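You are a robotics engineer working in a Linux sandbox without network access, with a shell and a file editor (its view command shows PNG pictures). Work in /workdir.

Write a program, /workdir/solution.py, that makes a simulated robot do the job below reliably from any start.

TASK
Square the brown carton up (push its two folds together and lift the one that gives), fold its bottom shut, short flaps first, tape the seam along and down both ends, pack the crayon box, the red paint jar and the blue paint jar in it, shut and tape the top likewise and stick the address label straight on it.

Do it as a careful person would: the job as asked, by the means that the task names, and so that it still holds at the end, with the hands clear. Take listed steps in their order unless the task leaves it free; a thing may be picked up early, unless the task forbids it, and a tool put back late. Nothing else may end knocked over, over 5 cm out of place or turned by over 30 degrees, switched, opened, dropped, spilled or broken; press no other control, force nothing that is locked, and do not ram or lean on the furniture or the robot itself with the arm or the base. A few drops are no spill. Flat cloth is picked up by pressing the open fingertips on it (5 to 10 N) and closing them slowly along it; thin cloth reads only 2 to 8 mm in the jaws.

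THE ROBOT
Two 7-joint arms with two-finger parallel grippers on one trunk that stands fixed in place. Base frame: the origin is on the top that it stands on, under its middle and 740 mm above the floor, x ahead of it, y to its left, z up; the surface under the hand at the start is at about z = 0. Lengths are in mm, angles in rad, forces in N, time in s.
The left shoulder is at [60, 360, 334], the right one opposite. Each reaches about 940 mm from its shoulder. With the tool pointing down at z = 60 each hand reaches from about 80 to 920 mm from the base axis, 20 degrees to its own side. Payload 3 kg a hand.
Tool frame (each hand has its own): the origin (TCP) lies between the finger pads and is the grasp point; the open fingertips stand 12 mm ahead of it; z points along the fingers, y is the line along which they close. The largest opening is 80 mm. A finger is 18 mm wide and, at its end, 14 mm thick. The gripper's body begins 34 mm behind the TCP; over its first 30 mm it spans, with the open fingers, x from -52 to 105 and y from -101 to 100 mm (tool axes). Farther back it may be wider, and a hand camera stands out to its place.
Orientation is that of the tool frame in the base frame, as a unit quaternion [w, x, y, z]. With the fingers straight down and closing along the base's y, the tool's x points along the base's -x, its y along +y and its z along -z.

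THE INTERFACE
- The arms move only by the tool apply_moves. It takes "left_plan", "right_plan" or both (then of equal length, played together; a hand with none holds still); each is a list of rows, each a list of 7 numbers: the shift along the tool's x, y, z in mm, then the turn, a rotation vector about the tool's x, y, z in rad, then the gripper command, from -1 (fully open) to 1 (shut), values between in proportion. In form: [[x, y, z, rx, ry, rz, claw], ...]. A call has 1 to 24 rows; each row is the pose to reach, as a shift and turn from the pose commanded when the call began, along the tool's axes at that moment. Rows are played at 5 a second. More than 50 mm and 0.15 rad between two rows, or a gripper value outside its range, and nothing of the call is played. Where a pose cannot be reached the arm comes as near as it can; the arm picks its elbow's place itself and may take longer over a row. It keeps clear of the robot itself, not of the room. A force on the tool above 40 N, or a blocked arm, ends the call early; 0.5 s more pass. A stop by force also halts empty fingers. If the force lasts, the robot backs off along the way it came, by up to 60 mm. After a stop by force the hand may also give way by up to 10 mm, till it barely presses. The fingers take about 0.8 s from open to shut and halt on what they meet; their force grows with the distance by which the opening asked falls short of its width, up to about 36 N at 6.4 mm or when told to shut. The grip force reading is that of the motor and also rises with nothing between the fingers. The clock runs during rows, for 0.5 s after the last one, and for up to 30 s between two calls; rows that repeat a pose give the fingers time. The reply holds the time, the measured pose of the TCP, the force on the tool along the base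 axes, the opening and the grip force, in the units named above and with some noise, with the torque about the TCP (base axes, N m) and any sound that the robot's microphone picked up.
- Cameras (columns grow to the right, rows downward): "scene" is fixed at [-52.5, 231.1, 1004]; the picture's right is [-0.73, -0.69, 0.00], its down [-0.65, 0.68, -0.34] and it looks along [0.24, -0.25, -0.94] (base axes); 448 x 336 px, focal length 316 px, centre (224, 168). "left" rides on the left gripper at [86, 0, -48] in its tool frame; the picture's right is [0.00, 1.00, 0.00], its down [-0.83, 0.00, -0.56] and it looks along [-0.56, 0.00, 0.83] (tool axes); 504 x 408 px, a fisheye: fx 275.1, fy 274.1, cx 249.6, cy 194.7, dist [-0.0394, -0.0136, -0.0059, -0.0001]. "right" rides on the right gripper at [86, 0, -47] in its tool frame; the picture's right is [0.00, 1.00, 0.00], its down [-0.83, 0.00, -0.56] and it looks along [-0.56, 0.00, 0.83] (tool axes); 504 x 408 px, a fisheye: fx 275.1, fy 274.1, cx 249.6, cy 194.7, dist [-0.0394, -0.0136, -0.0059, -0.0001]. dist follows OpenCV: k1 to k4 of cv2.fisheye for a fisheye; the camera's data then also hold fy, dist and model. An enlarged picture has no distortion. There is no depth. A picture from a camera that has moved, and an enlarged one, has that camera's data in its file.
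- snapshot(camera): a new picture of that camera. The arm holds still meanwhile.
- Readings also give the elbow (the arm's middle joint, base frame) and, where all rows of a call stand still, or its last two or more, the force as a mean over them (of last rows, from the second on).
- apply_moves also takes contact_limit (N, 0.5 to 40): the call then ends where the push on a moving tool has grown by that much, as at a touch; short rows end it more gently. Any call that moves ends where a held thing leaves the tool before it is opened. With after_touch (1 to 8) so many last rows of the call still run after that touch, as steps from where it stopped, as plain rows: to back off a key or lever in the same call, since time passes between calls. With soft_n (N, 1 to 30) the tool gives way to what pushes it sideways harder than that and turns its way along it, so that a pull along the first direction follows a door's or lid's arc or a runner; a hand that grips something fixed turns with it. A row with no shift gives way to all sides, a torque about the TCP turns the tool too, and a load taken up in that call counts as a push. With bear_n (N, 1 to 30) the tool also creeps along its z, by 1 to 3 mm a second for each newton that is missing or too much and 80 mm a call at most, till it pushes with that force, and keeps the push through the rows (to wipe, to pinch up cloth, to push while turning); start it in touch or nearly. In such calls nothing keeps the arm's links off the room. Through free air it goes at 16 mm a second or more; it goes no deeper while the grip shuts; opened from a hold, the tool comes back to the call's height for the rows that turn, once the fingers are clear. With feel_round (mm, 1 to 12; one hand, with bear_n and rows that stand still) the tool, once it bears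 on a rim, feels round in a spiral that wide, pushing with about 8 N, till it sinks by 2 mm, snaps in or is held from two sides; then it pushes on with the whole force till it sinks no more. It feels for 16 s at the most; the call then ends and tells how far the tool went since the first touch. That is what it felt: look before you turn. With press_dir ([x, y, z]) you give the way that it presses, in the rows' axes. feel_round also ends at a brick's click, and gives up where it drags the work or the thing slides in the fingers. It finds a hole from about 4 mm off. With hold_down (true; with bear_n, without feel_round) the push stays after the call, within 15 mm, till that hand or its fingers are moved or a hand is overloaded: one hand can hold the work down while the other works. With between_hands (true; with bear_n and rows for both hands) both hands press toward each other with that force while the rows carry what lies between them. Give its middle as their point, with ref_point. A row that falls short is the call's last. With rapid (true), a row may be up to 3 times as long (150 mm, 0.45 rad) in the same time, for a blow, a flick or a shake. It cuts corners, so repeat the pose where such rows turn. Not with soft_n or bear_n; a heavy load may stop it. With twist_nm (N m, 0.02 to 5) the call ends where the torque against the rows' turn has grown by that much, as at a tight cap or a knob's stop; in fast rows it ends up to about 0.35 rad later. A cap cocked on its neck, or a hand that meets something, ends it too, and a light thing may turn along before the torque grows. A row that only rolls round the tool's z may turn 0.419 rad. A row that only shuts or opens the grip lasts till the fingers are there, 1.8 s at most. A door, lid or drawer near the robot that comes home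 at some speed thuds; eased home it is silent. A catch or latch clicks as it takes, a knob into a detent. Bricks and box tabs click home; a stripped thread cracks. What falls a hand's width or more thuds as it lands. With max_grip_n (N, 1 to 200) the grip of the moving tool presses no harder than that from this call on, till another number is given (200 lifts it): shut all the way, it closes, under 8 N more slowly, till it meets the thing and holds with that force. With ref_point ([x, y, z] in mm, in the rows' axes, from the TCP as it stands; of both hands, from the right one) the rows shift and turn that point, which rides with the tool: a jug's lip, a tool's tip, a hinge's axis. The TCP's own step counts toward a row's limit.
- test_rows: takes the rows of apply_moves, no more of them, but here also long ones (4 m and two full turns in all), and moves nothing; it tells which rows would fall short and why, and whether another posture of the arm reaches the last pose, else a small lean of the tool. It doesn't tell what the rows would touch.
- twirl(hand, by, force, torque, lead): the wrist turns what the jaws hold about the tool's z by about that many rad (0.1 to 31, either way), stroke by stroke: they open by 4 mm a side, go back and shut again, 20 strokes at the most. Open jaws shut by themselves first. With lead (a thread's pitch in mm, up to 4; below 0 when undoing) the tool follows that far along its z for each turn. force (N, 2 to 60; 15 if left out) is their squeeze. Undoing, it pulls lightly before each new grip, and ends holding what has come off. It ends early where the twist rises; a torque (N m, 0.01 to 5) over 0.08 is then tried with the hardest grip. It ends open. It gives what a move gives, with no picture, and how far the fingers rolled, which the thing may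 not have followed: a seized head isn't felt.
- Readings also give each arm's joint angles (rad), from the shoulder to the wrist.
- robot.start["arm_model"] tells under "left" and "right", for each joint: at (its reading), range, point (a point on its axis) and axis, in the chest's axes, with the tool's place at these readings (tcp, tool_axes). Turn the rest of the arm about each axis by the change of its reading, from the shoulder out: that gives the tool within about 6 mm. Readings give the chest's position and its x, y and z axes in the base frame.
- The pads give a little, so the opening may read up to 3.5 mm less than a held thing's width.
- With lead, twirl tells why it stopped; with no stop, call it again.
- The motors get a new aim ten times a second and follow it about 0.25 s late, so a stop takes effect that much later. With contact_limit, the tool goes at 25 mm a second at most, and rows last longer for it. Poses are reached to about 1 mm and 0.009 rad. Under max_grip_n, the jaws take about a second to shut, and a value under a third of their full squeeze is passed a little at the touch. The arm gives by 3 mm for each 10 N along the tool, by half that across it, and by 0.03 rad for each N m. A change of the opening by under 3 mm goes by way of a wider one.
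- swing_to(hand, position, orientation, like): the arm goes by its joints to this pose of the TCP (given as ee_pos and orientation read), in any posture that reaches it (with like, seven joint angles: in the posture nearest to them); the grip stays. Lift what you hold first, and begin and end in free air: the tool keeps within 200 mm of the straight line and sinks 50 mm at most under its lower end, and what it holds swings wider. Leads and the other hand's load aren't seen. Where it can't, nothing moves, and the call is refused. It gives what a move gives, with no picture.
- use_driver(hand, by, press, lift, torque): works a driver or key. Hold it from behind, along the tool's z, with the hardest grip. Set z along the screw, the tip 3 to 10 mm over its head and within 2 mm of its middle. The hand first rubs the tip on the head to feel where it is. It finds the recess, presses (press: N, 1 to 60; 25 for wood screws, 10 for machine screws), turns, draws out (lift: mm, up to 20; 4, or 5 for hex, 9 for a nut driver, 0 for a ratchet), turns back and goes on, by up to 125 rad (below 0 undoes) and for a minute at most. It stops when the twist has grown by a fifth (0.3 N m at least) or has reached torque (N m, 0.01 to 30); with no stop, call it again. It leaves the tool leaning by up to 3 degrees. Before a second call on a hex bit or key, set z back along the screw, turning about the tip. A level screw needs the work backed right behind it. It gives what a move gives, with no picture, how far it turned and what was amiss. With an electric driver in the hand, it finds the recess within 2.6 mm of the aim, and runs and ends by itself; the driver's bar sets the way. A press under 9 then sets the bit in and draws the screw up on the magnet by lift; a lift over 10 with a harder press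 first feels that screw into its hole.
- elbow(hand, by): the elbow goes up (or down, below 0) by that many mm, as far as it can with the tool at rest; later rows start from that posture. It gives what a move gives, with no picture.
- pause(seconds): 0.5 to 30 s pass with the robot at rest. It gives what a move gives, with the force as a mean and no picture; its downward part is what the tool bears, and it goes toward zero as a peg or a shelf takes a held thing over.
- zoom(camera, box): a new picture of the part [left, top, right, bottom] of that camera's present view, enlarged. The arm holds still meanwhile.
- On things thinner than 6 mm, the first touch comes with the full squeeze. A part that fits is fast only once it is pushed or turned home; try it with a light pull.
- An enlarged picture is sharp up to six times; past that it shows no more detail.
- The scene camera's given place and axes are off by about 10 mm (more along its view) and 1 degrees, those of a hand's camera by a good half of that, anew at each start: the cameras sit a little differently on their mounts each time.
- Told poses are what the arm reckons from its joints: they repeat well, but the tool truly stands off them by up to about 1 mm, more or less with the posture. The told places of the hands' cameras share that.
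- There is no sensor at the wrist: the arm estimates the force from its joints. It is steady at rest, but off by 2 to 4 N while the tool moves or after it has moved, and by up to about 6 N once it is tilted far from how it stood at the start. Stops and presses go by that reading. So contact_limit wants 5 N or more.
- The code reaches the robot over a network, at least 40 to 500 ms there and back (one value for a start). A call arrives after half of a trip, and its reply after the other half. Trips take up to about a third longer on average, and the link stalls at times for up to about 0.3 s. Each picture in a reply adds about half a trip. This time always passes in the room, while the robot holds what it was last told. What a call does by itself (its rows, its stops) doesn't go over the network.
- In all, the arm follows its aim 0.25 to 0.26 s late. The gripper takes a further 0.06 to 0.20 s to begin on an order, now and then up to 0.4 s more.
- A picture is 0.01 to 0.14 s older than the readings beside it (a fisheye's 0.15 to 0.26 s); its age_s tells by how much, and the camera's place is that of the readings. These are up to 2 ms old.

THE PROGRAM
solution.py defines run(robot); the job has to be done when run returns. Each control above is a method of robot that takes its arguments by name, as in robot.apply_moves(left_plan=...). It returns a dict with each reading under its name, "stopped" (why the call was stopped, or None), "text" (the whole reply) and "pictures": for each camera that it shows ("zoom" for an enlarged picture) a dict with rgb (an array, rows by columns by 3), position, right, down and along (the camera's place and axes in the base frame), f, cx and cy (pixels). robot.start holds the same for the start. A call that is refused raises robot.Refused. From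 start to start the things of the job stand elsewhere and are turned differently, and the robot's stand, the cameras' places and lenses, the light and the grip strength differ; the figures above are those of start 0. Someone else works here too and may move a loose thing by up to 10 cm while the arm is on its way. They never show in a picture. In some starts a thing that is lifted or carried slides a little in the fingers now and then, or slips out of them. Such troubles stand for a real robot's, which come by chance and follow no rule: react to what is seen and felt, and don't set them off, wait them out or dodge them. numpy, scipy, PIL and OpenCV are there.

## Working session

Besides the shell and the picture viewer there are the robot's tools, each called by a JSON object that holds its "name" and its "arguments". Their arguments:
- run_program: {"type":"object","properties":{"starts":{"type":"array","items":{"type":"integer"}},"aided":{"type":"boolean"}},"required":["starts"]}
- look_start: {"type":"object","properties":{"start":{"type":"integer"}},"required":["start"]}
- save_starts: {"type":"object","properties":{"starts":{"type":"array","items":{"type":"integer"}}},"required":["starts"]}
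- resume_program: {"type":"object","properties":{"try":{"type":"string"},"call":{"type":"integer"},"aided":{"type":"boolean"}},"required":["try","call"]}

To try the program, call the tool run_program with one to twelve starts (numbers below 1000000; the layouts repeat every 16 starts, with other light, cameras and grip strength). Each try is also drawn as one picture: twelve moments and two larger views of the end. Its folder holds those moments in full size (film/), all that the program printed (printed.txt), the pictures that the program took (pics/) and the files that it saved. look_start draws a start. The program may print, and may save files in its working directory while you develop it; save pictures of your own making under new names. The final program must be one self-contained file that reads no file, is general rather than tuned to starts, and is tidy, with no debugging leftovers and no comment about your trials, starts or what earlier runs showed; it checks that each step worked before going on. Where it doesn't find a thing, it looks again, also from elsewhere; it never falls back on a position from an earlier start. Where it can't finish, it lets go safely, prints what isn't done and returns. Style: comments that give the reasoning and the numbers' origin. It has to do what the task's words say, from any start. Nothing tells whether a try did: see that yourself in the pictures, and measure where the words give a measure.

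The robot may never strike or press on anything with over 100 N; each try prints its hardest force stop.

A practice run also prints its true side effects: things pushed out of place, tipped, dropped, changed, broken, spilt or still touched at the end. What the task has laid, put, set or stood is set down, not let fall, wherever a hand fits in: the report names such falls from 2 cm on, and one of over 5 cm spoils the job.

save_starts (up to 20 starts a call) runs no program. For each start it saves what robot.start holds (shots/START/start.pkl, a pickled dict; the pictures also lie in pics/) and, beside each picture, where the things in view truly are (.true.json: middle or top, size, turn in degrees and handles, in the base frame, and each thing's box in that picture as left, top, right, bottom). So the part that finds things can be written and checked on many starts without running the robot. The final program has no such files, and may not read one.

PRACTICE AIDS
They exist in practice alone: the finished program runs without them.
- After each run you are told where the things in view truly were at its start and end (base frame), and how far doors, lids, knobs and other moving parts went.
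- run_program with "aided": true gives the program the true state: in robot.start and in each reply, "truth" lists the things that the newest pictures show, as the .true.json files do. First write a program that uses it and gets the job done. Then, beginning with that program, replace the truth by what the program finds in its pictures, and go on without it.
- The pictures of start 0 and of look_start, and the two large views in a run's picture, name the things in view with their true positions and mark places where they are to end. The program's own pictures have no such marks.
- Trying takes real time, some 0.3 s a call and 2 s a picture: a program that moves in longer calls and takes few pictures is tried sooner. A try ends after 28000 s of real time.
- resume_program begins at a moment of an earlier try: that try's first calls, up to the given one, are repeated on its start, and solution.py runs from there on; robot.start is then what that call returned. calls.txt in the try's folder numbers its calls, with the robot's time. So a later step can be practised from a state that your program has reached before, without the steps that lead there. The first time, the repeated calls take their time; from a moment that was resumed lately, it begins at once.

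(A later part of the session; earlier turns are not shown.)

```bash
cd /workdir && ls && wc -l src/*.py && cat src/c_motion.py
```

```text
a.py
a2.py
build.py
ca.py
cam.py
cb.py
cc.py
cd.py
ce.py
ed.py
ev.py
fa.py
fb.py
final_067.py
ft.py
g1.py
g2.py
g3.py
g4.py
g5.py
hb.py
hd.py
last.sh
lb.py
lg.py
lib.py
m.sh
mock.py
mont.py
pics
q1.py
q2.py
q3.py
rs.py
runs
s1.py
s10.py
s11.py
s12.py
s13.py
s14.py
s15.py
s16.py
s17.py
s18.py
s19.py
s2.py
s20.py
s3.py
s4.py
s5.py
s6.py
s7.py
s8.py
s9.py
shots
solution.py
sp.py
src
src_054
src_056
src_059
src_062
src_067
src_probe
start0
t
tl.py
tp.py
tr.py
v
v1.py
vw.py
wa.py
wa2.py
ws.py
   252 src/a_geom.py
   118 src/b_kin.py
    20 src/base0.py
   387 src/c_motion.py
   213 src/d_view.py
   132 src/dev.py
   132 src/e_things.py
   203 src/f_eyes.py
   359 src/g_carton.py
   221 src/h_tape.py
   308 src/i_job.py
  2345 total
HAND_BALLS = hand_balls()
NO_LOAD = np.zeros((0, 4))
TIP = 12.4      # from the TCP to the fingertips
Way = collections.namedtuple("Way", "track margin merit number")


class Arm:
    """What is known of one arm: its latest readings and the pose and opening last ordered."""

    def __init__(self, name, start):
        chest = pose(start["chest position"], np.array(start["chest axes"]).T)
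        self.name, self.chain = name, Chain(start["arm_model"][name], chest)
        self.read(start)
        self.aim, self.opening = self.T.copy(), min(self.width, 80.0)
        self.held, self.held_at = None, None    # a thing, and the tool's pose in that thing's frame
        self.held_width, self.load = 0, NO_LOAD  # its width, and its shape as spheres in the tool frame

    def read(self, reply):
        def get(key):
            return np.array(reply[f"{self.name}_{key}"], float)
        self.T = pose(get("ee_pos"), Rotation.from_quat(np.roll(get("orientation"), -1)).as_matrix())
        self.q, self.force, self.moment = get("joint angles"), get("ft_force"), get("moment")
        self.width = float(get("grip_width"))

    def on_tool(self, opening=None, fingers=True, load=None):
        """Spheres that ride on the tool. A finger is 14 mm thick at its end and 26 at its root."""
        half = (self.opening if opening is None else opening) / 2
        tips = [(0, s * (half + y), z, r) for s in (-1, 1)
                for y, z, r in ((7, 3, 10), (10, -12, 11), (17, -27, 13))]
        return np.vstack([HAND_BALLS] + [tips] * fingers + [self.load if load is None else load])

    def as_obstacle(self, track=None):
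        """The room that the arm takes now, or all along a track of postures."""
        centres, radii = self.chain.balls(self.q if track is None else track, self.on_tool(self.width))
        return Balls(centres.reshape(-1, 3), np.tile(radii, len(centres)))


def carried(balls, grip):
    """Spheres of a thing's frame, in the frame of the tool that holds it at `grip`."""
    return np.column_stack([at(inv(grip), balls[:, :3]), balls[:, 3]])


def poses_of(path):
    return [step[0] if isinstance(step, tuple) else step for step in path]


class Motion:
    """Moves both arms among the known obstacles."""

    def __init__(self, robot):
        self.robot = robot
        self.arm = {hand: Arm(hand, robot.start) for hand in OTHER}
        self.heard = []
        self.random = np.random.default_rng(0)
        self.things, self.unseen, self.fallen = [], [], None
        # Where the arms may not go: the wall behind the table, the wall to its right, the shelf
        # over it, and the unseen room above and behind the robot.
        far = 3000
        self.room = [Block((735, -far, 0), (far, far, far)), Block((-far, -far, 0), (far, -1070, far)),
                     Block((450, -far, 712), (far, far, far)), Block((-far, -far, 980), (far, far, far)),
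                     Block((-far, -far, 0), (-400, far, far))]
        # The robot's own fixed parts: the camera mast (it leans back by 1 in 4), its foot and
        # bracket, and the arms' feet with the room that the robot keeps round them.
        heights = np.arange(100, 1150, 35.0)
        mast = np.column_stack([np.maximum(25 - heights / 4, -165), 0 * heights, heights])
        self.frame = [Balls(mast, np.where(heights > 850, 100.0, 24.0)), Post((0, 0), 50, 0, 90),
                      Block((-150, -32, 75), (72, 32, 112))]
        for arm in self.arm.values():
            foot = arm.chain.shoulder * (1, 1, 0)
            self.frame += [Post(foot, 92, 0, 240), Block((-155, -95, 0), (-35, 95, 90), pose(foot))]

    # -------------------------------------------------------------- planning

    def clearance(self, hand, Q, skip=(), extra=(), other=True, **tool):
        """Least distance (mm) of each posture from the table, the robot and the things."""
        arm = self.arm[hand]
        P, r = arm.chain.balls(Q, arm.on_tool(**tool))
        near_shoulder, beyond_elbow = 8, 17     # counts of Chain's spheres, from the foot out
        own = norm(P[:, beyond_elbow:, None] - P[:, None, :near_shoulder])
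        least = (own - r[beyond_elbow:, None] - r[:near_shoulder]).min((1, 2))
        P, r = P[:, near_shoulder - 2:], r[near_shoulder - 2:]
        shapes = self.frame + self.room + self.unseen + list(extra) + [self.arm[OTHER[hand]].as_obstacle()] * other
        shapes += [thing for thing in self.things if thing not in skip]
        free = P[..., 2]
        for shape in shapes:
            free = np.minimum(free, shape.distance(P))
        return np.minimum(least, (free - r).min(1))

    def ways_along(self, hand, path, **how):
        """Ways for the arm to follow a path of tool poses: their joint tracks, margins and merits.
        A margin is the least clearance in mm, and no more than 100 mm for each radian left to a
        joint's stop. Tracks of low agility have little merit: the real arm strays from them."""
        arm = self.arm[hand]
        chain = arm.chain
        seeds = np.vstack([arm.q, self.random.uniform(chain.low, chain.high, (100, 7))])
        tracks = chain.all_postures(path[0], seeds)[:, None]
        for T in densify(path, 30, 0.15)[1:]:
            if len(tracks):
                Q, error = chain.solve(tracks[:, -1], T, 5)
                smooth = (error < 0.5) & (np.abs(Q - tracks[:, -1]).max(1) < 0.55)
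                tracks = np.concatenate([tracks, Q[:, None]], 1)[smooth]
        if not len(tracks):
            return []
        Q, shape = tracks.reshape(-1, 7), tracks.shape[:2]
        play = np.minimum(tracks - chain.low, chain.high - tracks).min((1, 2))
        margin = np.minimum(self.clearance(hand, Q, **how).reshape(shape).min(1), 100 * play)
        ease = np.minimum(margin, np.minimum(chain.agility(Q).reshape(shape).min(1) / 3, 25))
        merit = ease + 15 * np.minimum(play, 0.5) - 2 * norm(tracks[:, 0] - arm.q) - 2 * np.abs(tracks[:, :, 2]).mean(1)
        return zip(tracks, margin, merit)

    def track(self, hand, path):
        """The postures that the arm will pass when it follows a path from where it is."""
        arm = self.arm[hand]
        track = [arm.q]
        for T in densify([arm.aim] + path, 40, 0.2)[1:]:
            track.append(arm.chain.solve(track[-1], T, 8)[0][0])
        return np.array(track)

    def swept(self, hand, path):
        return self.arm[hand].as_obstacle(self.track(hand, path))

    def route(self, hand, goal):
        """Postures from the present one to the goal with free straight ways between them: directly,
        else with the tool raised at both ends, else by two random trees grown toward each other."""
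        arm = self.arm[hand]
        ends = np.array([arm.q, goal])
        at_ends = self.clearance(hand, ends)

        def reach(a, b):
            """How much of the way from a to b is free: by 25 mm, or less close to a tight end."""
            s = np.linspace(0, 1, 2 + int(np.abs(b - a).max() / 0.04))
            Q = a + s[:, None] * (b - a)
            needed = np.minimum(25, (at_ends - 2 + 15 * norm(Q[:, None] - ends)).min(1))
            blocked = np.flatnonzero(self.clearance(hand, Q) < needed)
            return s[max(blocked[0] - 2, 0)] if len(blocked) else 1.0

        def grow(tree, target, stride):
            branch = min(tree, key=lambda b: norm(b[-1] - target))
            step = (target - branch[-1]) * min(1, stride / (norm(target - branch[-1]) + 1e-9))
            part = reach(branch[-1], branch[-1] + step)
            if part > 0:
                tree.append(branch + [branch[-1] + part * step])
            return part

        def raised(q, height):
            T = arm.chain.tool_pose(q)
            for z in np.arange(T[2, 3], height, 40):
                q = arm.chain.solve(q, moved(T, Z * (z + 40 - T[2, 3])), 6)[0][0]
            return np.clip(q, arm.chain.low + 0.15, arm.chain.high - 0.15)

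        def shortened(way):
            for _ in range(4):
                way = [a + s * (b - a) for a, b in zip(way, way[1:]) for s in (0, 0.5)] + way[-1:]
                short, i = [way[0]], 0
                while i < len(way) - 1:
                    i = next(j for j in range(len(way) - 1, i, -1) if j == i + 1 or reach(way[i], way[j]) == 1)
                    short.append(way[i])
                way = short[::-1]
            return way

        if reach(*ends) == 1:
            return list(ends)
        for height in (200, 280, 360, 440):
            way = [ends[0], raised(ends[0], height), raised(ends[1], height), ends[1]]
            if all(reach(a, b) == 1 for a, b in zip(way, way[1:])):
                return shortened(way)
        trees = [[[ends[0]]], [[ends[1]]]]
        for k in range(1500):
            mine, theirs = trees[k % 2], trees[1 - k % 2]
            middle = ends[0] + self.random.uniform() * (ends[1] - ends[0])
            sample = middle + self.random.normal(0, min(0.3 + k / 200, 1.5), 7)
            sample = np.clip(sample, arm.chain.low + 0.1, arm.chain.high - 0.1)
            if grow(mine, sample, 0.9) > 0 and grow(theirs, mine[-1][-1], np.inf) == 1:
                return shortened(trees[0][-1] + trees[1][-1][-2::-1])
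        return None

    # -------------------------------------------------------------- moving

    def note(self, reply):
        """Take in a reply; gives why the robot stopped, or None."""
        self.clock = reply["t"]  #DEV
        for arm in self.arm.values():
            arm.read(reply)
        for line in reply["text"].splitlines():
            if line.startswith("heard:"):
                self.heard += line[6:].replace(",", " ").split()
        return reply["stopped"]

    def check_hold(self, stopped):
        """If a held thing has slipped out, expect it under the hand, to be looked for there.
        The robot also reports a loss when a thing only shifts, and paper may read as empty jaws;
        so for paper it takes both signs, while for thicker things the jaws decide."""
        for hand, arm in self.arm.items():
            if MOCK: return  #DEV
            reported = f"({hand} hand): the held thing left" in str(stopped)
            if arm.held and (reported or arm.width < arm.held_width / 2 - 1):
                self.rest(1)
                log("lost?", arm.width)  #DEV
                if arm.width < 0.1:
                    thing, T = arm.held, arm.T @ inv(arm.held_at)
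                    self.let_go(hand, 80, flat_pose(*T[:2, 3], yaw_of(T), thing.T[2, 3]))
                    self.fallen = thing, [hand]
                    raise Failed(f"the {thing.name} slipped out of the fingers")

    def swing(self, hand, q, T=None):
        """Go to a posture by the joints, in pieces short enough that swing_to takes them straight."""
        arm = self.arm[hand]
        first = arm.q
        n = max(1, int(np.ceil(np.abs((q - first) * (1, 1, 1, 1, 0.7, 0.7, 0.3)).max() / 0.7)))
        for k in range(1, n + 1):
            like = first + (q - first) * k / n
            goal = T if k == n and T is not None else arm.chain.tool_pose(like)
            turned = np.roll(Rotation.from_matrix(goal[:3, :3]).as_quat(), 1)
            try:
                stopped = self.note(self.robot.swing_to(hand=hand, position=goal[:3, 3].tolist(),
                                                        orientation=turned.tolist(), like=like.tolist()))
            except self.robot.Refused:
                log("refused", hand, like, sys.exc_info()[1])  #DEV
                return False
            arm.aim = arm.T.copy() if stopped else goal
            log("swing", hand, arm.T[:3, 3], "q", arm.q, "off", np.abs(arm.q - like).max(), stopped, level=1 if stopped or np.abs(arm.q - like).max() > 0.15 else 2)  #DEV
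            self.check_hold(stopped)
            # Where two joints lie in line they can share a turn in another way, which does no harm.
            same_shape = norm(arm.chain.elbow(arm.q) - arm.chain.elbow(like)) < 30
            if stopped or np.abs(arm.q - like).max() > (1.0 if same_shape else 0.35):
                return False
        return True

    def go_to(self, hand, q, T=None):
        """Go to a posture round the obstacles; tells whether the arm got there."""
        way = self.route(hand, q)
        return bool(way) and all(self.swing(hand, p) for p in way[1:-1]) and self.swing(hand, q, T)

    def choices(self, hand, paths, least=0.0, **how):
        """Ways to follow one of several paths that do the same work, best first."""
        ways = [Way(*way, number) for number, path in enumerate(paths)
                for way in self.ways_along(hand, poses_of(path), **how)]
        ways.sort(key=lambda way: -way.merit)
        log("choices", hand, len(ways), ways and (round(max(ways, key=lambda w: w.merit).margin), dev_why(self, hand, max(ways, key=lambda w: w.merit).track, **how)), level=2 if any(w.margin > least + 5 for w in ways) else 1)  #DEV
        return [way for way in ways if way.margin > least]

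    def travel(self, hand, *paths, **how):
        """Bring the hand through free air to the first pose of one of the paths, in a posture
        from which the rest of it can be followed, and give that path's number."""
        for attempt in range(8):
            ways = self.choices(hand, paths, **how)
            if not ways:
                break
            way = ways[attempt // 2 * 3 % len(ways)]
            if self.go_to(hand, way.track[0], poses_of(paths[way.number])[0]):
                return way.number
        raise Failed(f"the {hand} hand found no way to {np.round(poses_of(paths[0])[0][:3, 3])}")

    def apart(self, left, right):
        """Least distance between the arms while they run along two tracks in step."""
        balls = []
        for arm, track in zip(self.arm.values(), (left, right)):
            steps = np.linspace(0, len(track) - 1, 9).round().astype(int)
            balls.append(arm.chain.balls(track[steps], arm.on_tool()))
        (A, a), (B, b) = balls
        return (norm(A[:, :, None] - B[:, None]) - a[:, None] - b).min()

    def travel_both(self, paths, **how):
        """Like travel, for work that the hands do together; `paths` holds each hand's choices."""
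        for attempt in range(6):
            ways = [self.choices(hand, paths[hand], other=False, **how)[attempt // 3 * 2:][:10] for hand in OTHER]
            pairs = [(self.apart(a.track, b.track), a, b) for a, b in itertools.product(*ways)]
            pairs = [p for p in pairs if p[0] > 0]
            if not pairs:
                continue
            chosen = dict(zip(OTHER, max(pairs, key=lambda p: min(p[0], 30) + p[1].merit + p[2].merit)[1:]))
            # The hand whose place is the freer of the other arm goes first.
            room = {"left": self.apart(chosen["left"].track[:1], self.arm["right"].q[None]),
                    "right": self.apart(self.arm["left"].q[None], chosen["right"].track[:1])}
            order = sorted(OTHER, key=room.get, reverse=True)
            if room[order[0]] < 25:
                self.park(order[1])
            if all(self.go_to(h, chosen[h].track[0], poses_of(paths[h][chosen[h].number])[0]) for h in order):
                return {hand: way.number for hand, way in chosen.items()}
        raise Failed("the hands found no way to their work")

    def park(self, hand):
        """Hold the hand high in front of its own shoulder, out of the other's way."""
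        side = 1 if hand == "left" else -1
        self.travel(hand, [pose((400, 480 * side, 400), axes(-Z, x=-X))])

    def follow(self, speed=150.0, spin=0.7, dwell=0, left=None, right=None, **options):
        """Lead the tools along their paths, in step with each other, at `speed` mm/s and `spin`
        rad/s at most. A path holds poses, or pairs of a pose and the jaws' opening. Gives why
        the robot stopped, or None."""
        paths = {}
        for h, path in (("left", left), ("right", right)):
            if path is not None:
                paths[h] = [(self.arm[h].aim, self.arm[h].opening)]
                for step in path:
                    paths[h].append(step if isinstance(step, tuple) else (step, paths[h][-1][1]))
        rows = {h: [] for h in paths}
        for i in range(1, min(map(len, paths.values()))):
            n = max(steps_between(p[i - 1][0], p[i][0], speed / 5, spin / 5) for p in paths.values())
            for h, p in paths.items():
                (A, a), (B, b) = p[i - 1], p[i]
                rows[h] += [(between(A, B, k / n), a + (b - a) * k / n) for k in range(1, n + 1)]
        rows = {h: r + r[-1:] * dwell for h, r in rows.items()}
        for first in range(0, min(map(len, rows.values())), 24):
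            plans = {}
            for h in rows:
                arm = self.arm[h]
                steps = [(inv(arm.aim) @ T, opening) for T, opening in rows[h][first:first + 24]]
                plans[h + "_plan"] = [[*S[:3, 3].tolist(), *rotvec(S[:3, :3]).tolist(),
                                       float(np.clip(1 - opening / 40, -1, 1))] for S, opening in steps]
                arm.aim, arm.opening = rows[h][first + len(steps) - 1]
            stopped = self.note(self.robot.apply_moves(**plans, **options))
            for h in rows:
                arm = self.arm[h]
                log("rows", h, "t", self.clock, arm.T[:3, 3], "err", arm.T[:3, 3] - arm.aim[:3, 3], gap(arm.T, arm.aim)[1], "F", arm.force, "w", arm.width, "q", arm.q, stopped, level=1 if stopped else 2)  #DEV
                off, askew = gap(arm.T, arm.aim)
                if not stopped and "bear_n" not in options and (off > 14 or askew > 0.12):
                    stopped = "the arm fell short"
                if stopped or "bear_n" in options:
                    arm.aim = arm.T.copy()
            self.check_hold(stopped)
            if stopped:
                return stopped
        return None

    def move(self, hand, *path, **options):
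        """Follow a path with one hand; a stop is a failure."""
        self.move_both(**{hand: path}, **options)

    def move_both(self, **options):
        stopped = self.follow(**options)
        if stopped:
            raise Failed(f"a move was stopped ({stopped})")

    def shift(self, hand, d, **options):
        self.move(hand, moved(self.arm[hand].aim, d), **options)

    def touch(self, hand, d, speed=15):
        """Shift by d, but only till the tool meets something; tells whether it did."""
        return bool(self.follow(**{hand: [moved(self.arm[hand].aim, d)]}, speed=speed, contact_limit=5))

    def grip(self, hand, opening, **options):
        """Set the jaws' opening in mm; gives the opening that they came to."""
        arm = self.arm[hand]
        if opening != arm.opening or options:
            arm.opening = float(opening)
            self.follow(**{hand: [arm.aim]}, **options)
        return arm.width

    def hold(self, hand, thing, grip, balls):
        """Note that the hand now holds a thing, with the tool at `grip` in the thing's frame."""
        arm = self.arm[hand]
        arm.held, arm.held_at, arm.held_width, arm.load = thing, grip, arm.width, carried(balls, grip)
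        self.things.remove(thing)

    def take(self, hand, thing, width, balls=NO_LOAD):
        """Shut the jaws on a thing of this width; the pads give, so it may read up to 3.5 mm less."""
        arm = self.arm[hand]
        self.grip(hand, 0)
        log("take", thing.name, arm.width)  #DEV
        if MOCK: arm.width = width  #DEV
        if not max(width - 3.5, width / 3) < arm.width < width + 2:
            self.grip(hand, min(width + 24, 80))
            raise Failed(f"the jaws missed the {thing.name}")
        self.hold(hand, thing, inv(thing.T) @ arm.aim, balls)

    def let_go(self, hand, opening, T):
        """Open the jaws, and expect what they held at the pose T."""
        arm = self.arm[hand]
        arm.held.T = T
        self.things.append(arm.held)
        arm.held, arm.load = None, NO_LOAD
        self.grip(hand, opening)

    def rest(self, seconds=0.5):
        self.note(self.robot.pause(seconds=seconds))

    def rise(self, hand):
        """Lift the hand out of its work: straight up, as far as the arm has room."""
        arm = self.arm[hand]
        track = self.track(hand, [moved(arm.aim, Z * z) for z in range(20, 101, 20)])
        room = self.clearance(hand, track, skip=self.things)
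        free = np.cumprod(room[1:] > min(room[0] - 3, 10)).sum()
        if free and arm.aim[2, 3] < 280:
            self.follow(**{hand: [moved(arm.aim, Z * 20 * free)]}, speed=80)
```

```bash
cd /workdir && cat src/g_carton.py
```

```text
# ------------------------------------------------------------------ work on the carton
# The places are those at which both arms can do a step within their joints' ranges. At the last
# two the carton stands with its seam (its x) toward the left hand.

SQUARING_PLACE = flat_pose(478, -250, -90 * DEG)
TAPING_PLACE = flat_pose(457, -146, 104 * DEG)
PACKING_PLACE = flat_pose(443, -226, 108 * DEG)
END = {"left": 1, "right": -1}      # each hand's end of the seam
LOWER_CREASE = vec(30, 0, 4)        # of the flat carton, between its long and its short lower wall


def squaring_grip(angle, squeeze):
    """Both tools, in the flat carton's frame, when it has opened by `angle` degrees and each hand
    aims `squeeze` mm beyond its fold. The short wall that gives turns about its lower crease; from
    72 degrees on it stays and the other fold rises, or the carton would topple.
    A flat finger would lock the two layers together, so each hand leans and meets its fold with
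    the fingertips' edge alone, at the crease's height."""
    wall = np.interp(angle, [0, 40, 80], [0, 40, 72])
    left = LOWER_CREASE + turn(Y, (angle - wall) * DEG) @ vec(-200, 0, 0)
    right = LOWER_CREASE + turn(Y, -wall * DEG) @ vec(140, 0, 0)
    inward = unit(right - left) * squeeze
    opened = np.interp(angle, [8, 30], [0, 1])      # then the tips lie outside and under the creases
    left_lean = np.interp(angle, [40, 80], [10, 24])
    right_lean = np.interp(angle, [8, 40, 80, 140], [18, 0, 0, 48])
    return {"left": placed(down(np.pi, left_lean * DEG), (-9, 0, TIP), left + inward + opened * vec(-3, 0, -1)),
            "right": placed(down(np.pi, -right_lean * DEG), (9, 0, TIP), right - inward + opened * vec(3, 0, -4))}


def flap_paths(hand, kind, first, last):
    """Ways for a fingertip to push a flap from one angle to another (degrees), from the middle of
    the walls. Fingers cling to card, so the tip rolls on the flap at a fixed distance from the
    crease. Short flaps are pushed with one finger of the open hand, which can reach into the
    carton; long ones with the shut hand, leaning toward its own end to leave room for the other."""
    way, long = np.sign(last - first), kind == "long"
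    radius, roll = ((60, 6) if way > 0 else (52, 0)) if long else ((48, 20) if way > 0 else (52, 20))
    crease = pose(R=turn(Z, (1 - END[hand] + long) * np.pi / 2)) @ pose(HINGE[kind])
    paths = []
    for camera in (1, -1):
        R = turn(Y, roll * DEG) @ turn(X, long * 21 * DEG) @ axes(-Z, x=camera * Y)
        R = R if long else turn(Z, -camera * 15 * DEG) @ R
        inner = -np.sign(R[0, 1])
        corners = np.array([(x, inner * y, TIP) for x in (-9, 9) for y in ((-14, 14) if long else (40, 54))]) @ R.T
        flank = R @ vec(0, 0.32 * inner * (way if long else way > 0), -1)    # a finger's back tapers
        flank /= norm(flank[::2])
        path, before, r = [], None, radius
        for a in np.linspace(first, last, 1 + round(abs(last - first) / 8)) * DEG:
            along, facing = vec(-np.sin(a), 0, np.cos(a)), way * vec(np.cos(a), 0, np.sin(a))
            corner = corners[np.argmin(corners @ facing)]
            if flank @ facing > 0:      # the tip lies on the flap, else the flap's edge on the finger
                r += 0 if before is None else along @ (corner - before)
                touch = r * along
            else:
                touch = FLAP * along - (FLAP - r) * flank
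            p, before = touch + 2 * facing - corner, corner
            p[1] = -20 * long - corners[:, 1].mean()
            path.append(crease @ pose(p, R))
        paths.append(path)
    return paths


class CartonWork(Eyes):
    """Squares the carton, turns it and folds its flaps."""

    def __init__(self, robot):
        super().__init__(robot)
        self.carton = Carton(quarters=1, walls=2)       # flat, x toward the fold that gives

    def match(self, thing, views, reach, spin):
        """Till the flaps lock them, the carton's walls give at every touch: fit their angle too."""
        if thing is self.carton and 45 < thing.shape["walls"] < 90:
            if MOCK: views = []  #DEV
            angles = range(65, 90, 3)
            supports = [fit(thing.variant(walls=a), views, self.others(thing), reach, spin * DEG)[1] for a in angles]
            if max(supports) >= 0.5:
                thing.reshape(walls=angles[np.convolve(supports, (1, 3, 1), "same").argmax()])
            log("walls", thing.shape["walls"])  #DEV
        return super().match(thing, views, reach, spin)

    def crowding(self, poses, shapes=None):
        """By how much the carton at these poses comes closer than 15 mm to the other things."""
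        points = [p for shape in shapes or self.carton.marked for p, _ in shape.edges(12)]
        others = self.others(self.carton) + self.frame[:3]
        return sum(max(0, 15 - min(other.distance(at(T, points)).min() for other in others)) for T in poses)

    # -------------------------------------------------------------- squaring

    def draw_out(self):
        """Slide the flat carton to where both hands reach its folds, under two pressed fingertips."""
        def lane(T):
            goals = [moved(SQUARING_PLACE, Y * d) for d in (0, 15, -15, 30, -30, 45)]
            lanes = [[T, moved(G, X * part * (T[0, 3] - G[0, 3])), G] for G in goals for part in (0, 0.3, 0.6, 0.85)]
            return min(lanes, key=lambda way: self.crowding(densify(way, 20, 0.1)))

        def paths(T):
            presses = [pose((-110, y, 9 + TIP), down(a * DEG)) for y, a in ((45, 90), (60, 135), (60, 45))]
            return [[moved(T @ P, Z * 110)] + [moved(W @ P, Z * 10) for W in lane(T)] for P in presses]

        for _ in range(4):
            self.grip("left", 80)
            path = self.reach_for(self.carton, "left", paths, fingers=False)
            goal = lane(self.carton.T)[-1]
            off, askew = gap(self.carton.T, goal)
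            if off < 25 and askew < 13 * DEG:
                return
            self.move("left", path[1])
            if self.touch("left", -Z * 22):
                self.follow(left=[self.arm["left"].aim], dwell=4, bear_n=10)
                sunk = Z * (self.arm["left"].aim - path[1])[2, 3]
                self.follow(left=[moved(T, sunk) for T in path[2:]], speed=90, spin=0.4, bear_n=10)
                self.carton.T = goal
            self.shift("left", Z * 110)
        raise Failed("the flat carton would not slide to the place for squaring")

    def open_carton(self, left_lift, right_lift):
        """Push the folds together and lift the one that gives; tells whether the carton opened.
        The lifts (mm) vary where the fingertips meet the folds."""
        def apart(T, hand, mm, up):
            return moved(T @ squaring_grip(2, -mm)[hand], Z * up)

        def paths(T):
            return {h: [[apart(T, h, 8, 110), apart(T, h, 8, 2)]
                        + [T @ squaring_grip(a, 0)[h] for a in (40, 80, 110, 136)]] for h in OTHER}

        def lead(*stages, speed=50, **limit):
            """Take both hands through stages, each an angle and a squeeze."""
            steps = [s for a, b in zip(stages, stages[1:]) for s in np.linspace(a, b, 4)[1:]]
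            grips = {h: [moved(T @ squaring_grip(*s)[h], Z * lift[h]) for s in steps] for h in OTHER}
            return self.follow(speed=speed, **grips, **limit)

        for hand in OTHER:
            self.grip(hand, 50)
        self.approach(self.carton, paths, fingers=False, least=-5)
        T, lift = self.carton.T, {"left": left_lift, "right": right_lift}
        # The edges must meet the creases within a millimetre, so each hand feels for the table.
        self.move_both(left=[apart(T, "left", 8, 4)], right=[apart(T, "right", 8, 1.5)], speed=70)
        for hand, arm in self.arm.items():
            if not self.touch(hand, -Z * 12, speed=3):
                raise Failed("the table was not felt beside the carton")
            lift[hand] += np.clip(at(arm.T, [(9, 0, TIP), (-9, 0, TIP)])[:, 2].min(), -2, 2)
            log("table", hand, at(arm.T, [(9, 0, TIP), (-9, 0, TIP)])[:, 2].min(), arm.force)  #DEV
        lead((2, -8), (2, -8), (2, -3), speed=20)
        for arm in self.arm.values():
            arm.aim = moved(arm.aim, Z * (arm.T - arm.aim)[2, 3])
        stopped = lead((2, -3), (2, 12))
        log("edges", at(inv(T) @ self.arm["left"].T, (-9, 0, TIP)), at(inv(T) @ self.arm["right"].T, (9, 0, TIP)), self.arm["left"].force - self.arm["right"].force)  #DEV
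        stopped = stopped or lead((2, 12), (8, 12), (14, 10), (20, 8), (28, 6))
        # Opened by 28 degrees the folds are 330 mm apart; lifted as one plank they stay 340.
        span = norm(at(self.arm["left"].T, (-9, 0, TIP)) - at(self.arm["right"].T, (9, 0, TIP)))
        log("span", span, self.arm["left"].force - self.arm["right"].force)  #DEV
        if MOCK: span = 330  #DEV
        if stopped or not 326 < span < 335:
            self.follow(right=[apart(T, "right", 4, 2)], left=[apart(T, "left", 4, 2)], speed=40)
            self.move_both(**{h: [apart(T, h, 12, 4), apart(T, h, 12, 110)] for h in OTHER})
            return False
        # The creases spring back by about 55 degrees, so they are bent on to their stop at 135.
        stopped = lead((28, 6), (40, 6), (60, 3), (80, 2), (110, 2), (128, 2))
        if not stopped:
            lead((128, 2), (136, 2), speed=10, contact_limit=8)
            self.rest(30)
        if stopped or lead((130, 2), (120, 0), (100, -1), (89, -1)):
            raise Failed("the carton stuck while it was squared")
        # It now leans on the left hand, which lowers it gently: a fall would knock it askew again.
        self.carton.T = T @ flat_pose(-54, 0, np.pi)
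        self.carton.reshape(quarters=-1, walls=81)      # the short flaps will press it wholly square
        along, holding = T[:3, 0], self.arm["left"].aim
        edge, crease = at(holding, (-9, 0, TIP)), at(T, LOWER_CREASE)
        lowered = [moved(holding, at(about(crease, T[:3, 1], -a * DEG), edge) - edge) for a in (5, 10, 14.5)]
        self.shift("right", along * 50, speed=40)
        self.move("left", *lowered, moved(lowered[-1], -along * 25), speed=25)
        self.move_both(**{h: [moved(self.arm[h].aim, -END[h] * along * 25 + Z * 30)] for h in OTHER})
        return True

    def square(self):
        if self.carton.shape["walls"] > 45:
            return
        for lifts in ((-0.2, 0), (0.3, 0.5), (-0.2, -0.8), (-0.6, 0.8), (0.6, 0), (0, 1.5)):
            self.draw_out()
            if self.open_carton(*lifts):
                return
        raise Failed("the carton would not open")

    # -------------------------------------------------------------- carrying and turning

    def lifting_paths(self, T, goal, rolled_height=None, leans=(35, 22)):
        """Ways for the hands to press the end walls between their open fingers and take the carton
        from T to the goal; given the height of its middle afterward, with a quarter turn about the
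        seam. The hands then begin leaning against that turn and end leaning with it. Walls that
        are askew are pressed square on the way."""
        A = T @ pose(Z * self.carton.height)
        if rolled_height is None:
            B, lifted = goal @ pose(Z * self.carton.height), self.carton.height + 8
            holds = [(lean, 0, vec(0, 0, 10)) for lean in leans]
        else:
            B, lifted = goal @ pose(Z * rolled_height, turn(X, np.pi / 2)), 152     # flap tips swing at 140
            # Off the walls' middle, where the hands would else come too near the table.
            spot = {ON_FLAPS: vec(0, 0, 20), HALF_WIDE: vec(0, 0, 0), SHUT: vec(0, 15, 15)}[rolled_height]
            holds = [(lean, back, spot) for lean, back in ((41, 39), (42, 46), (45, 55))]
        way = [between(A, B, s) for s in np.linspace(0, 1, 7)]
        way = [A] + [moved(K, Z * (lifted - K[2, 3])) for K in way] + [B]
        askew = (self.carton.shape["walls"] - 90) * DEG * np.interp(range(len(way)), (1, 5), (1, 0))

        def path(end, lean, back, spot):
            tool = placed(turn(X, -back * DEG) @ down((1 - end) * np.pi / 2, lean * DEG), (-9, 0, TIP), spot)

            def off_wall(mm, slant=0.0):
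                return pose(end * (HALF_LONG + mm) * X, turn(Y, slant)) @ tool

            pressing = [K @ off_wall(-4.5, slant) for K, slant in zip(way, askew)]      # about 10 N
            return [A @ off_wall(mm, askew[0]) for mm in (45, 9)] + pressing + [B @ off_wall(mm) for mm in (4, 45)]

        return {hand: [path(END[hand], *hold) for hold in holds] for hand in OTHER}

    def carry(self, goal, rolled_height=None):
        for hand in OTHER:
            self.grip(hand, 60)
        paths = self.approach(self.carton, lambda T: self.lifting_paths(T, goal, rolled_height))
        apart = unit((np.array(paths["left"]) - paths["right"])[:, :3, 3])

        def lead(steps, closer, **how):
            """Go through these steps, each hand so many mm closer to the other; gives their squeeze."""
            nearer = {h: [moved(paths[h][k], -END[h] * closer * apart[k]) for k in steps] for h in OTHER}
            self.move_both(**nearer, **how)
            return (self.arm["left"].force - self.arm["right"].force) @ apart[steps[-1]] / 2

        idle = lead([1], 0)
        for closer in (0, 1.5, 3, 4.5):
            if lead([2], closer, speed=25) - idle > 5.5:
                break
            if MOCK: break  #DEV
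        else:
            lead([0], 0)
            raise Failed("the hands did not get hold of the carton")
        log("squeeze", closer, (self.arm["left"].force - self.arm["right"].force) @ apart[2] / 2 - idle)  #DEV
        try:
            lead(range(3, len(apart) - 3), closer, speed=90, spin=0.5)
        except Failed:      # back the way they came, so as not to let it fall
            here = np.argmin([gap(P, self.arm["left"].T) @ vec(1, 200) for P in paths["left"]])
            lead(range(max(here, 2), 1, -1), closer, speed=50, spin=0.4)
            lead([0], 0)
            raise
        log("squeeze", closer, (self.arm["left"].force - self.arm["right"].force) @ apart[-3] / 2 - idle)  #DEV
        lead([-3], closer, speed=55)
        self.carton.T = goal
        lead([-2, -1], 0, speed=55)

    def best_place(self, places, shapes, carries):
        """The first of the places at which these shapes are clear of the other things and the
        carries(place) leave the arms 6 mm to spare; else the one that comes nearest to that."""
        rated = []
        for place in places:
            spare = 6 - self.crowding([place], shapes)
            for carry, hand in itertools.product(carries(place), OTHER):
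                if spare > max((r[0] for r in rated), default=-99):
                    ways = self.choices(hand, self.lifting_paths(*carry)[hand], -99, skip=[self.carton], other=False)
                    spare = min(spare, ways[0].margin if ways else -99)
            rated.append((spare, place))
            log("place", place[:2, 3], yaw_of(place) / DEG, spare)  #DEV
            if spare == 6:
                break
        return max(rated, key=lambda r: r[0])[1]

    def bring_to_taping(self, rolled_height=None):
        """Walls that are askew will turn back by half of that when the short flaps press them square."""
        place = TAPING_PLACE @ flat_pose(0, 0, min(90 - self.carton.shape["walls"], 12) / 2 * DEG)
        places = [moved(place, vec(x, y, 0)) for x, y in ((0, 0), (-8, 0), (-5, -18), (12, -15), (22, -25))]
        self.carry(self.best_place(places, Carton().marked, lambda T: [(self.carton.T, T, rolled_height)]),
                   rolled_height)

    def stand_bottom_up(self):
        self.bring_to_taping(ON_FLAPS)
        self.carton.reshape(quarters=0)

    def turn_over(self):
        """Two quarter turns, to a place with room for the spread flaps."""
        def rolls(place):
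            if self.carton.shape["quarters"]:
                return [(self.carton.T, place, SHUT)]
            halfway = between(self.carton.T, place, 0.9)
            return [(self.carton.T, halfway, HALF_WIDE), (halfway, place, SHUT)]

        places = [moved(PACKING_PLACE, vec(x, y, 0)) for x, y in ((0, 0), (10, -15), (10, -45), (10, -80), (-18, 10))]
        for _, goal, height in rolls(self.best_place(places, Carton(lower=90, short=-130, long=-100).marked, rolls)):
            self.carry(goal, height)
            self.carton.reshape(quarters=0 if height == SHUT else -1, short=0, long=0, lower=90)

    # -------------------------------------------------------------- flaps

    def fold(self, kind, last, stays, hold=0, **limit):
        """Push both flaps of a kind toward the angle `last` and hold them there for some seconds,
        after which they spring back to about `stays`. Tells whether they went far enough for that."""
        way = np.sign(last - self.carton.shape[kind])
        first = self.carton.shape[kind] - 14 * way

        def with_way_in(path, beside):
            """The finger comes down well outside a flap that leans outward, and then goes under it."""
            return [moved(path[0], beside + Z * 80), moved(path[0], beside)] + path

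        def paths(T):
            C, outward = T @ pose(Z * self.carton.height), (8 * Y if kind == "long" else 16 * X) * (first < -30)
            return {h: [[C @ P for P in with_way_in(path, END[h] * outward)]
                        for path in flap_paths(h, kind, first, last)] for h in OTHER}

        for hand in OTHER:
            self.grip(hand, 0 if kind == "long" else 80)
        chosen = self.approach(self.carton, paths, least=-8)
        self.move_both(**{h: chosen[h][:3] for h in OTHER}, speed=80)
        arcs = {h: chosen[h][2:] for h in OTHER}
        stopped = self.follow(**{h: arcs[h][1:] for h in OTHER}, speed=50, **limit)
        angles = np.linspace(first, last, len(arcs["left"]))
        here = np.argmin([gap(P, self.arm["left"].aim)[0] for P in arcs["left"]])
        log("fold", kind, last, stopped, angles[here], self.arm["left"].force, self.arm["right"].force); dev_state(self)  #DEV
        creased = (angles[here] - stays) * way > 30
        if creased and hold:
            self.rest(30 if stopped else hold)
        # Back along the same arc till the flaps have let go of the fingers, then up.
        free = np.abs(angles - (stays - 35 * way)).argmin() if creased else 0
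        self.move_both(**{h: arcs[h][free:here + 1][::-1] + [moved(arcs[h][free], Z * 80)] for h in OTHER}, speed=90)
        if creased:
            self.carton.reshape(walls=90, **{kind: stays})
        return creased

    def spread_flaps(self):
        """Fold the top flaps outward: upright, they would keep the hand from reaching the floor."""
        for kind, last, stays in (("short", -152, -77), ("long", -118, -51)):
            if self.carton.shape[kind] != stays and not self.fold(kind, last, stays):
                raise Failed("the top flaps would not fold outward")
        self.park("right")

    def short_flaps_lie(self):
        """A flap that lies over the opening is three times as bright as the gap beside it or more."""
        lid, steps = self.carton.T @ pose(Z * (self.carton.height + HINGE["short"][2] + 2)), []
        for view, end in itertools.product([self.view(hand) for hand in OTHER], END.values()):
            eye, light = view.T[:3, 3], []
            for xs in (np.arange(50, 76, 5), np.arange(-12, 13, 5)):
                p = grid(lid, end * xs, np.arange(-50, 51, 10))
                shown = view.sees(p) & (self.carton.entry(eye, unit(p - eye)) > norm(p - eye) - 3)
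                light.append(view.colour(p, view.logarithms())[shown, 0])
            if min(map(len, light)) > 10:
                steps.append(np.median(light[0]) - np.median(light[1]))
        log("lie", steps)  #DEV
        if MOCK: return True  #DEV
        return all(step > 0.55 for step in steps)

    def shut_flaps(self, depth, hold):
        """The short flaps are creased far into the carton, so that they spring back to level and
        no further; if one stands any higher, the long flaps catch on its edge."""
        for _ in range(4):
            before = self.carton.shape["short"]
            if not self.fold("short", depth, 90, hold, contact_limit=30):
                continue
            if not self.short_flaps_lie():
                self.carton.reshape(short=max(min(before, 0) - 20, -95))
            elif self.fold("long", 94, 47, 12, contact_limit=18):
                return
            else:
                self.carton.reshape(short=75, long=max(self.carton.shape["long"], -20))
                depth, hold = min(depth + 6, 164), 30
        raise Failed("the flaps would not fold shut")
```

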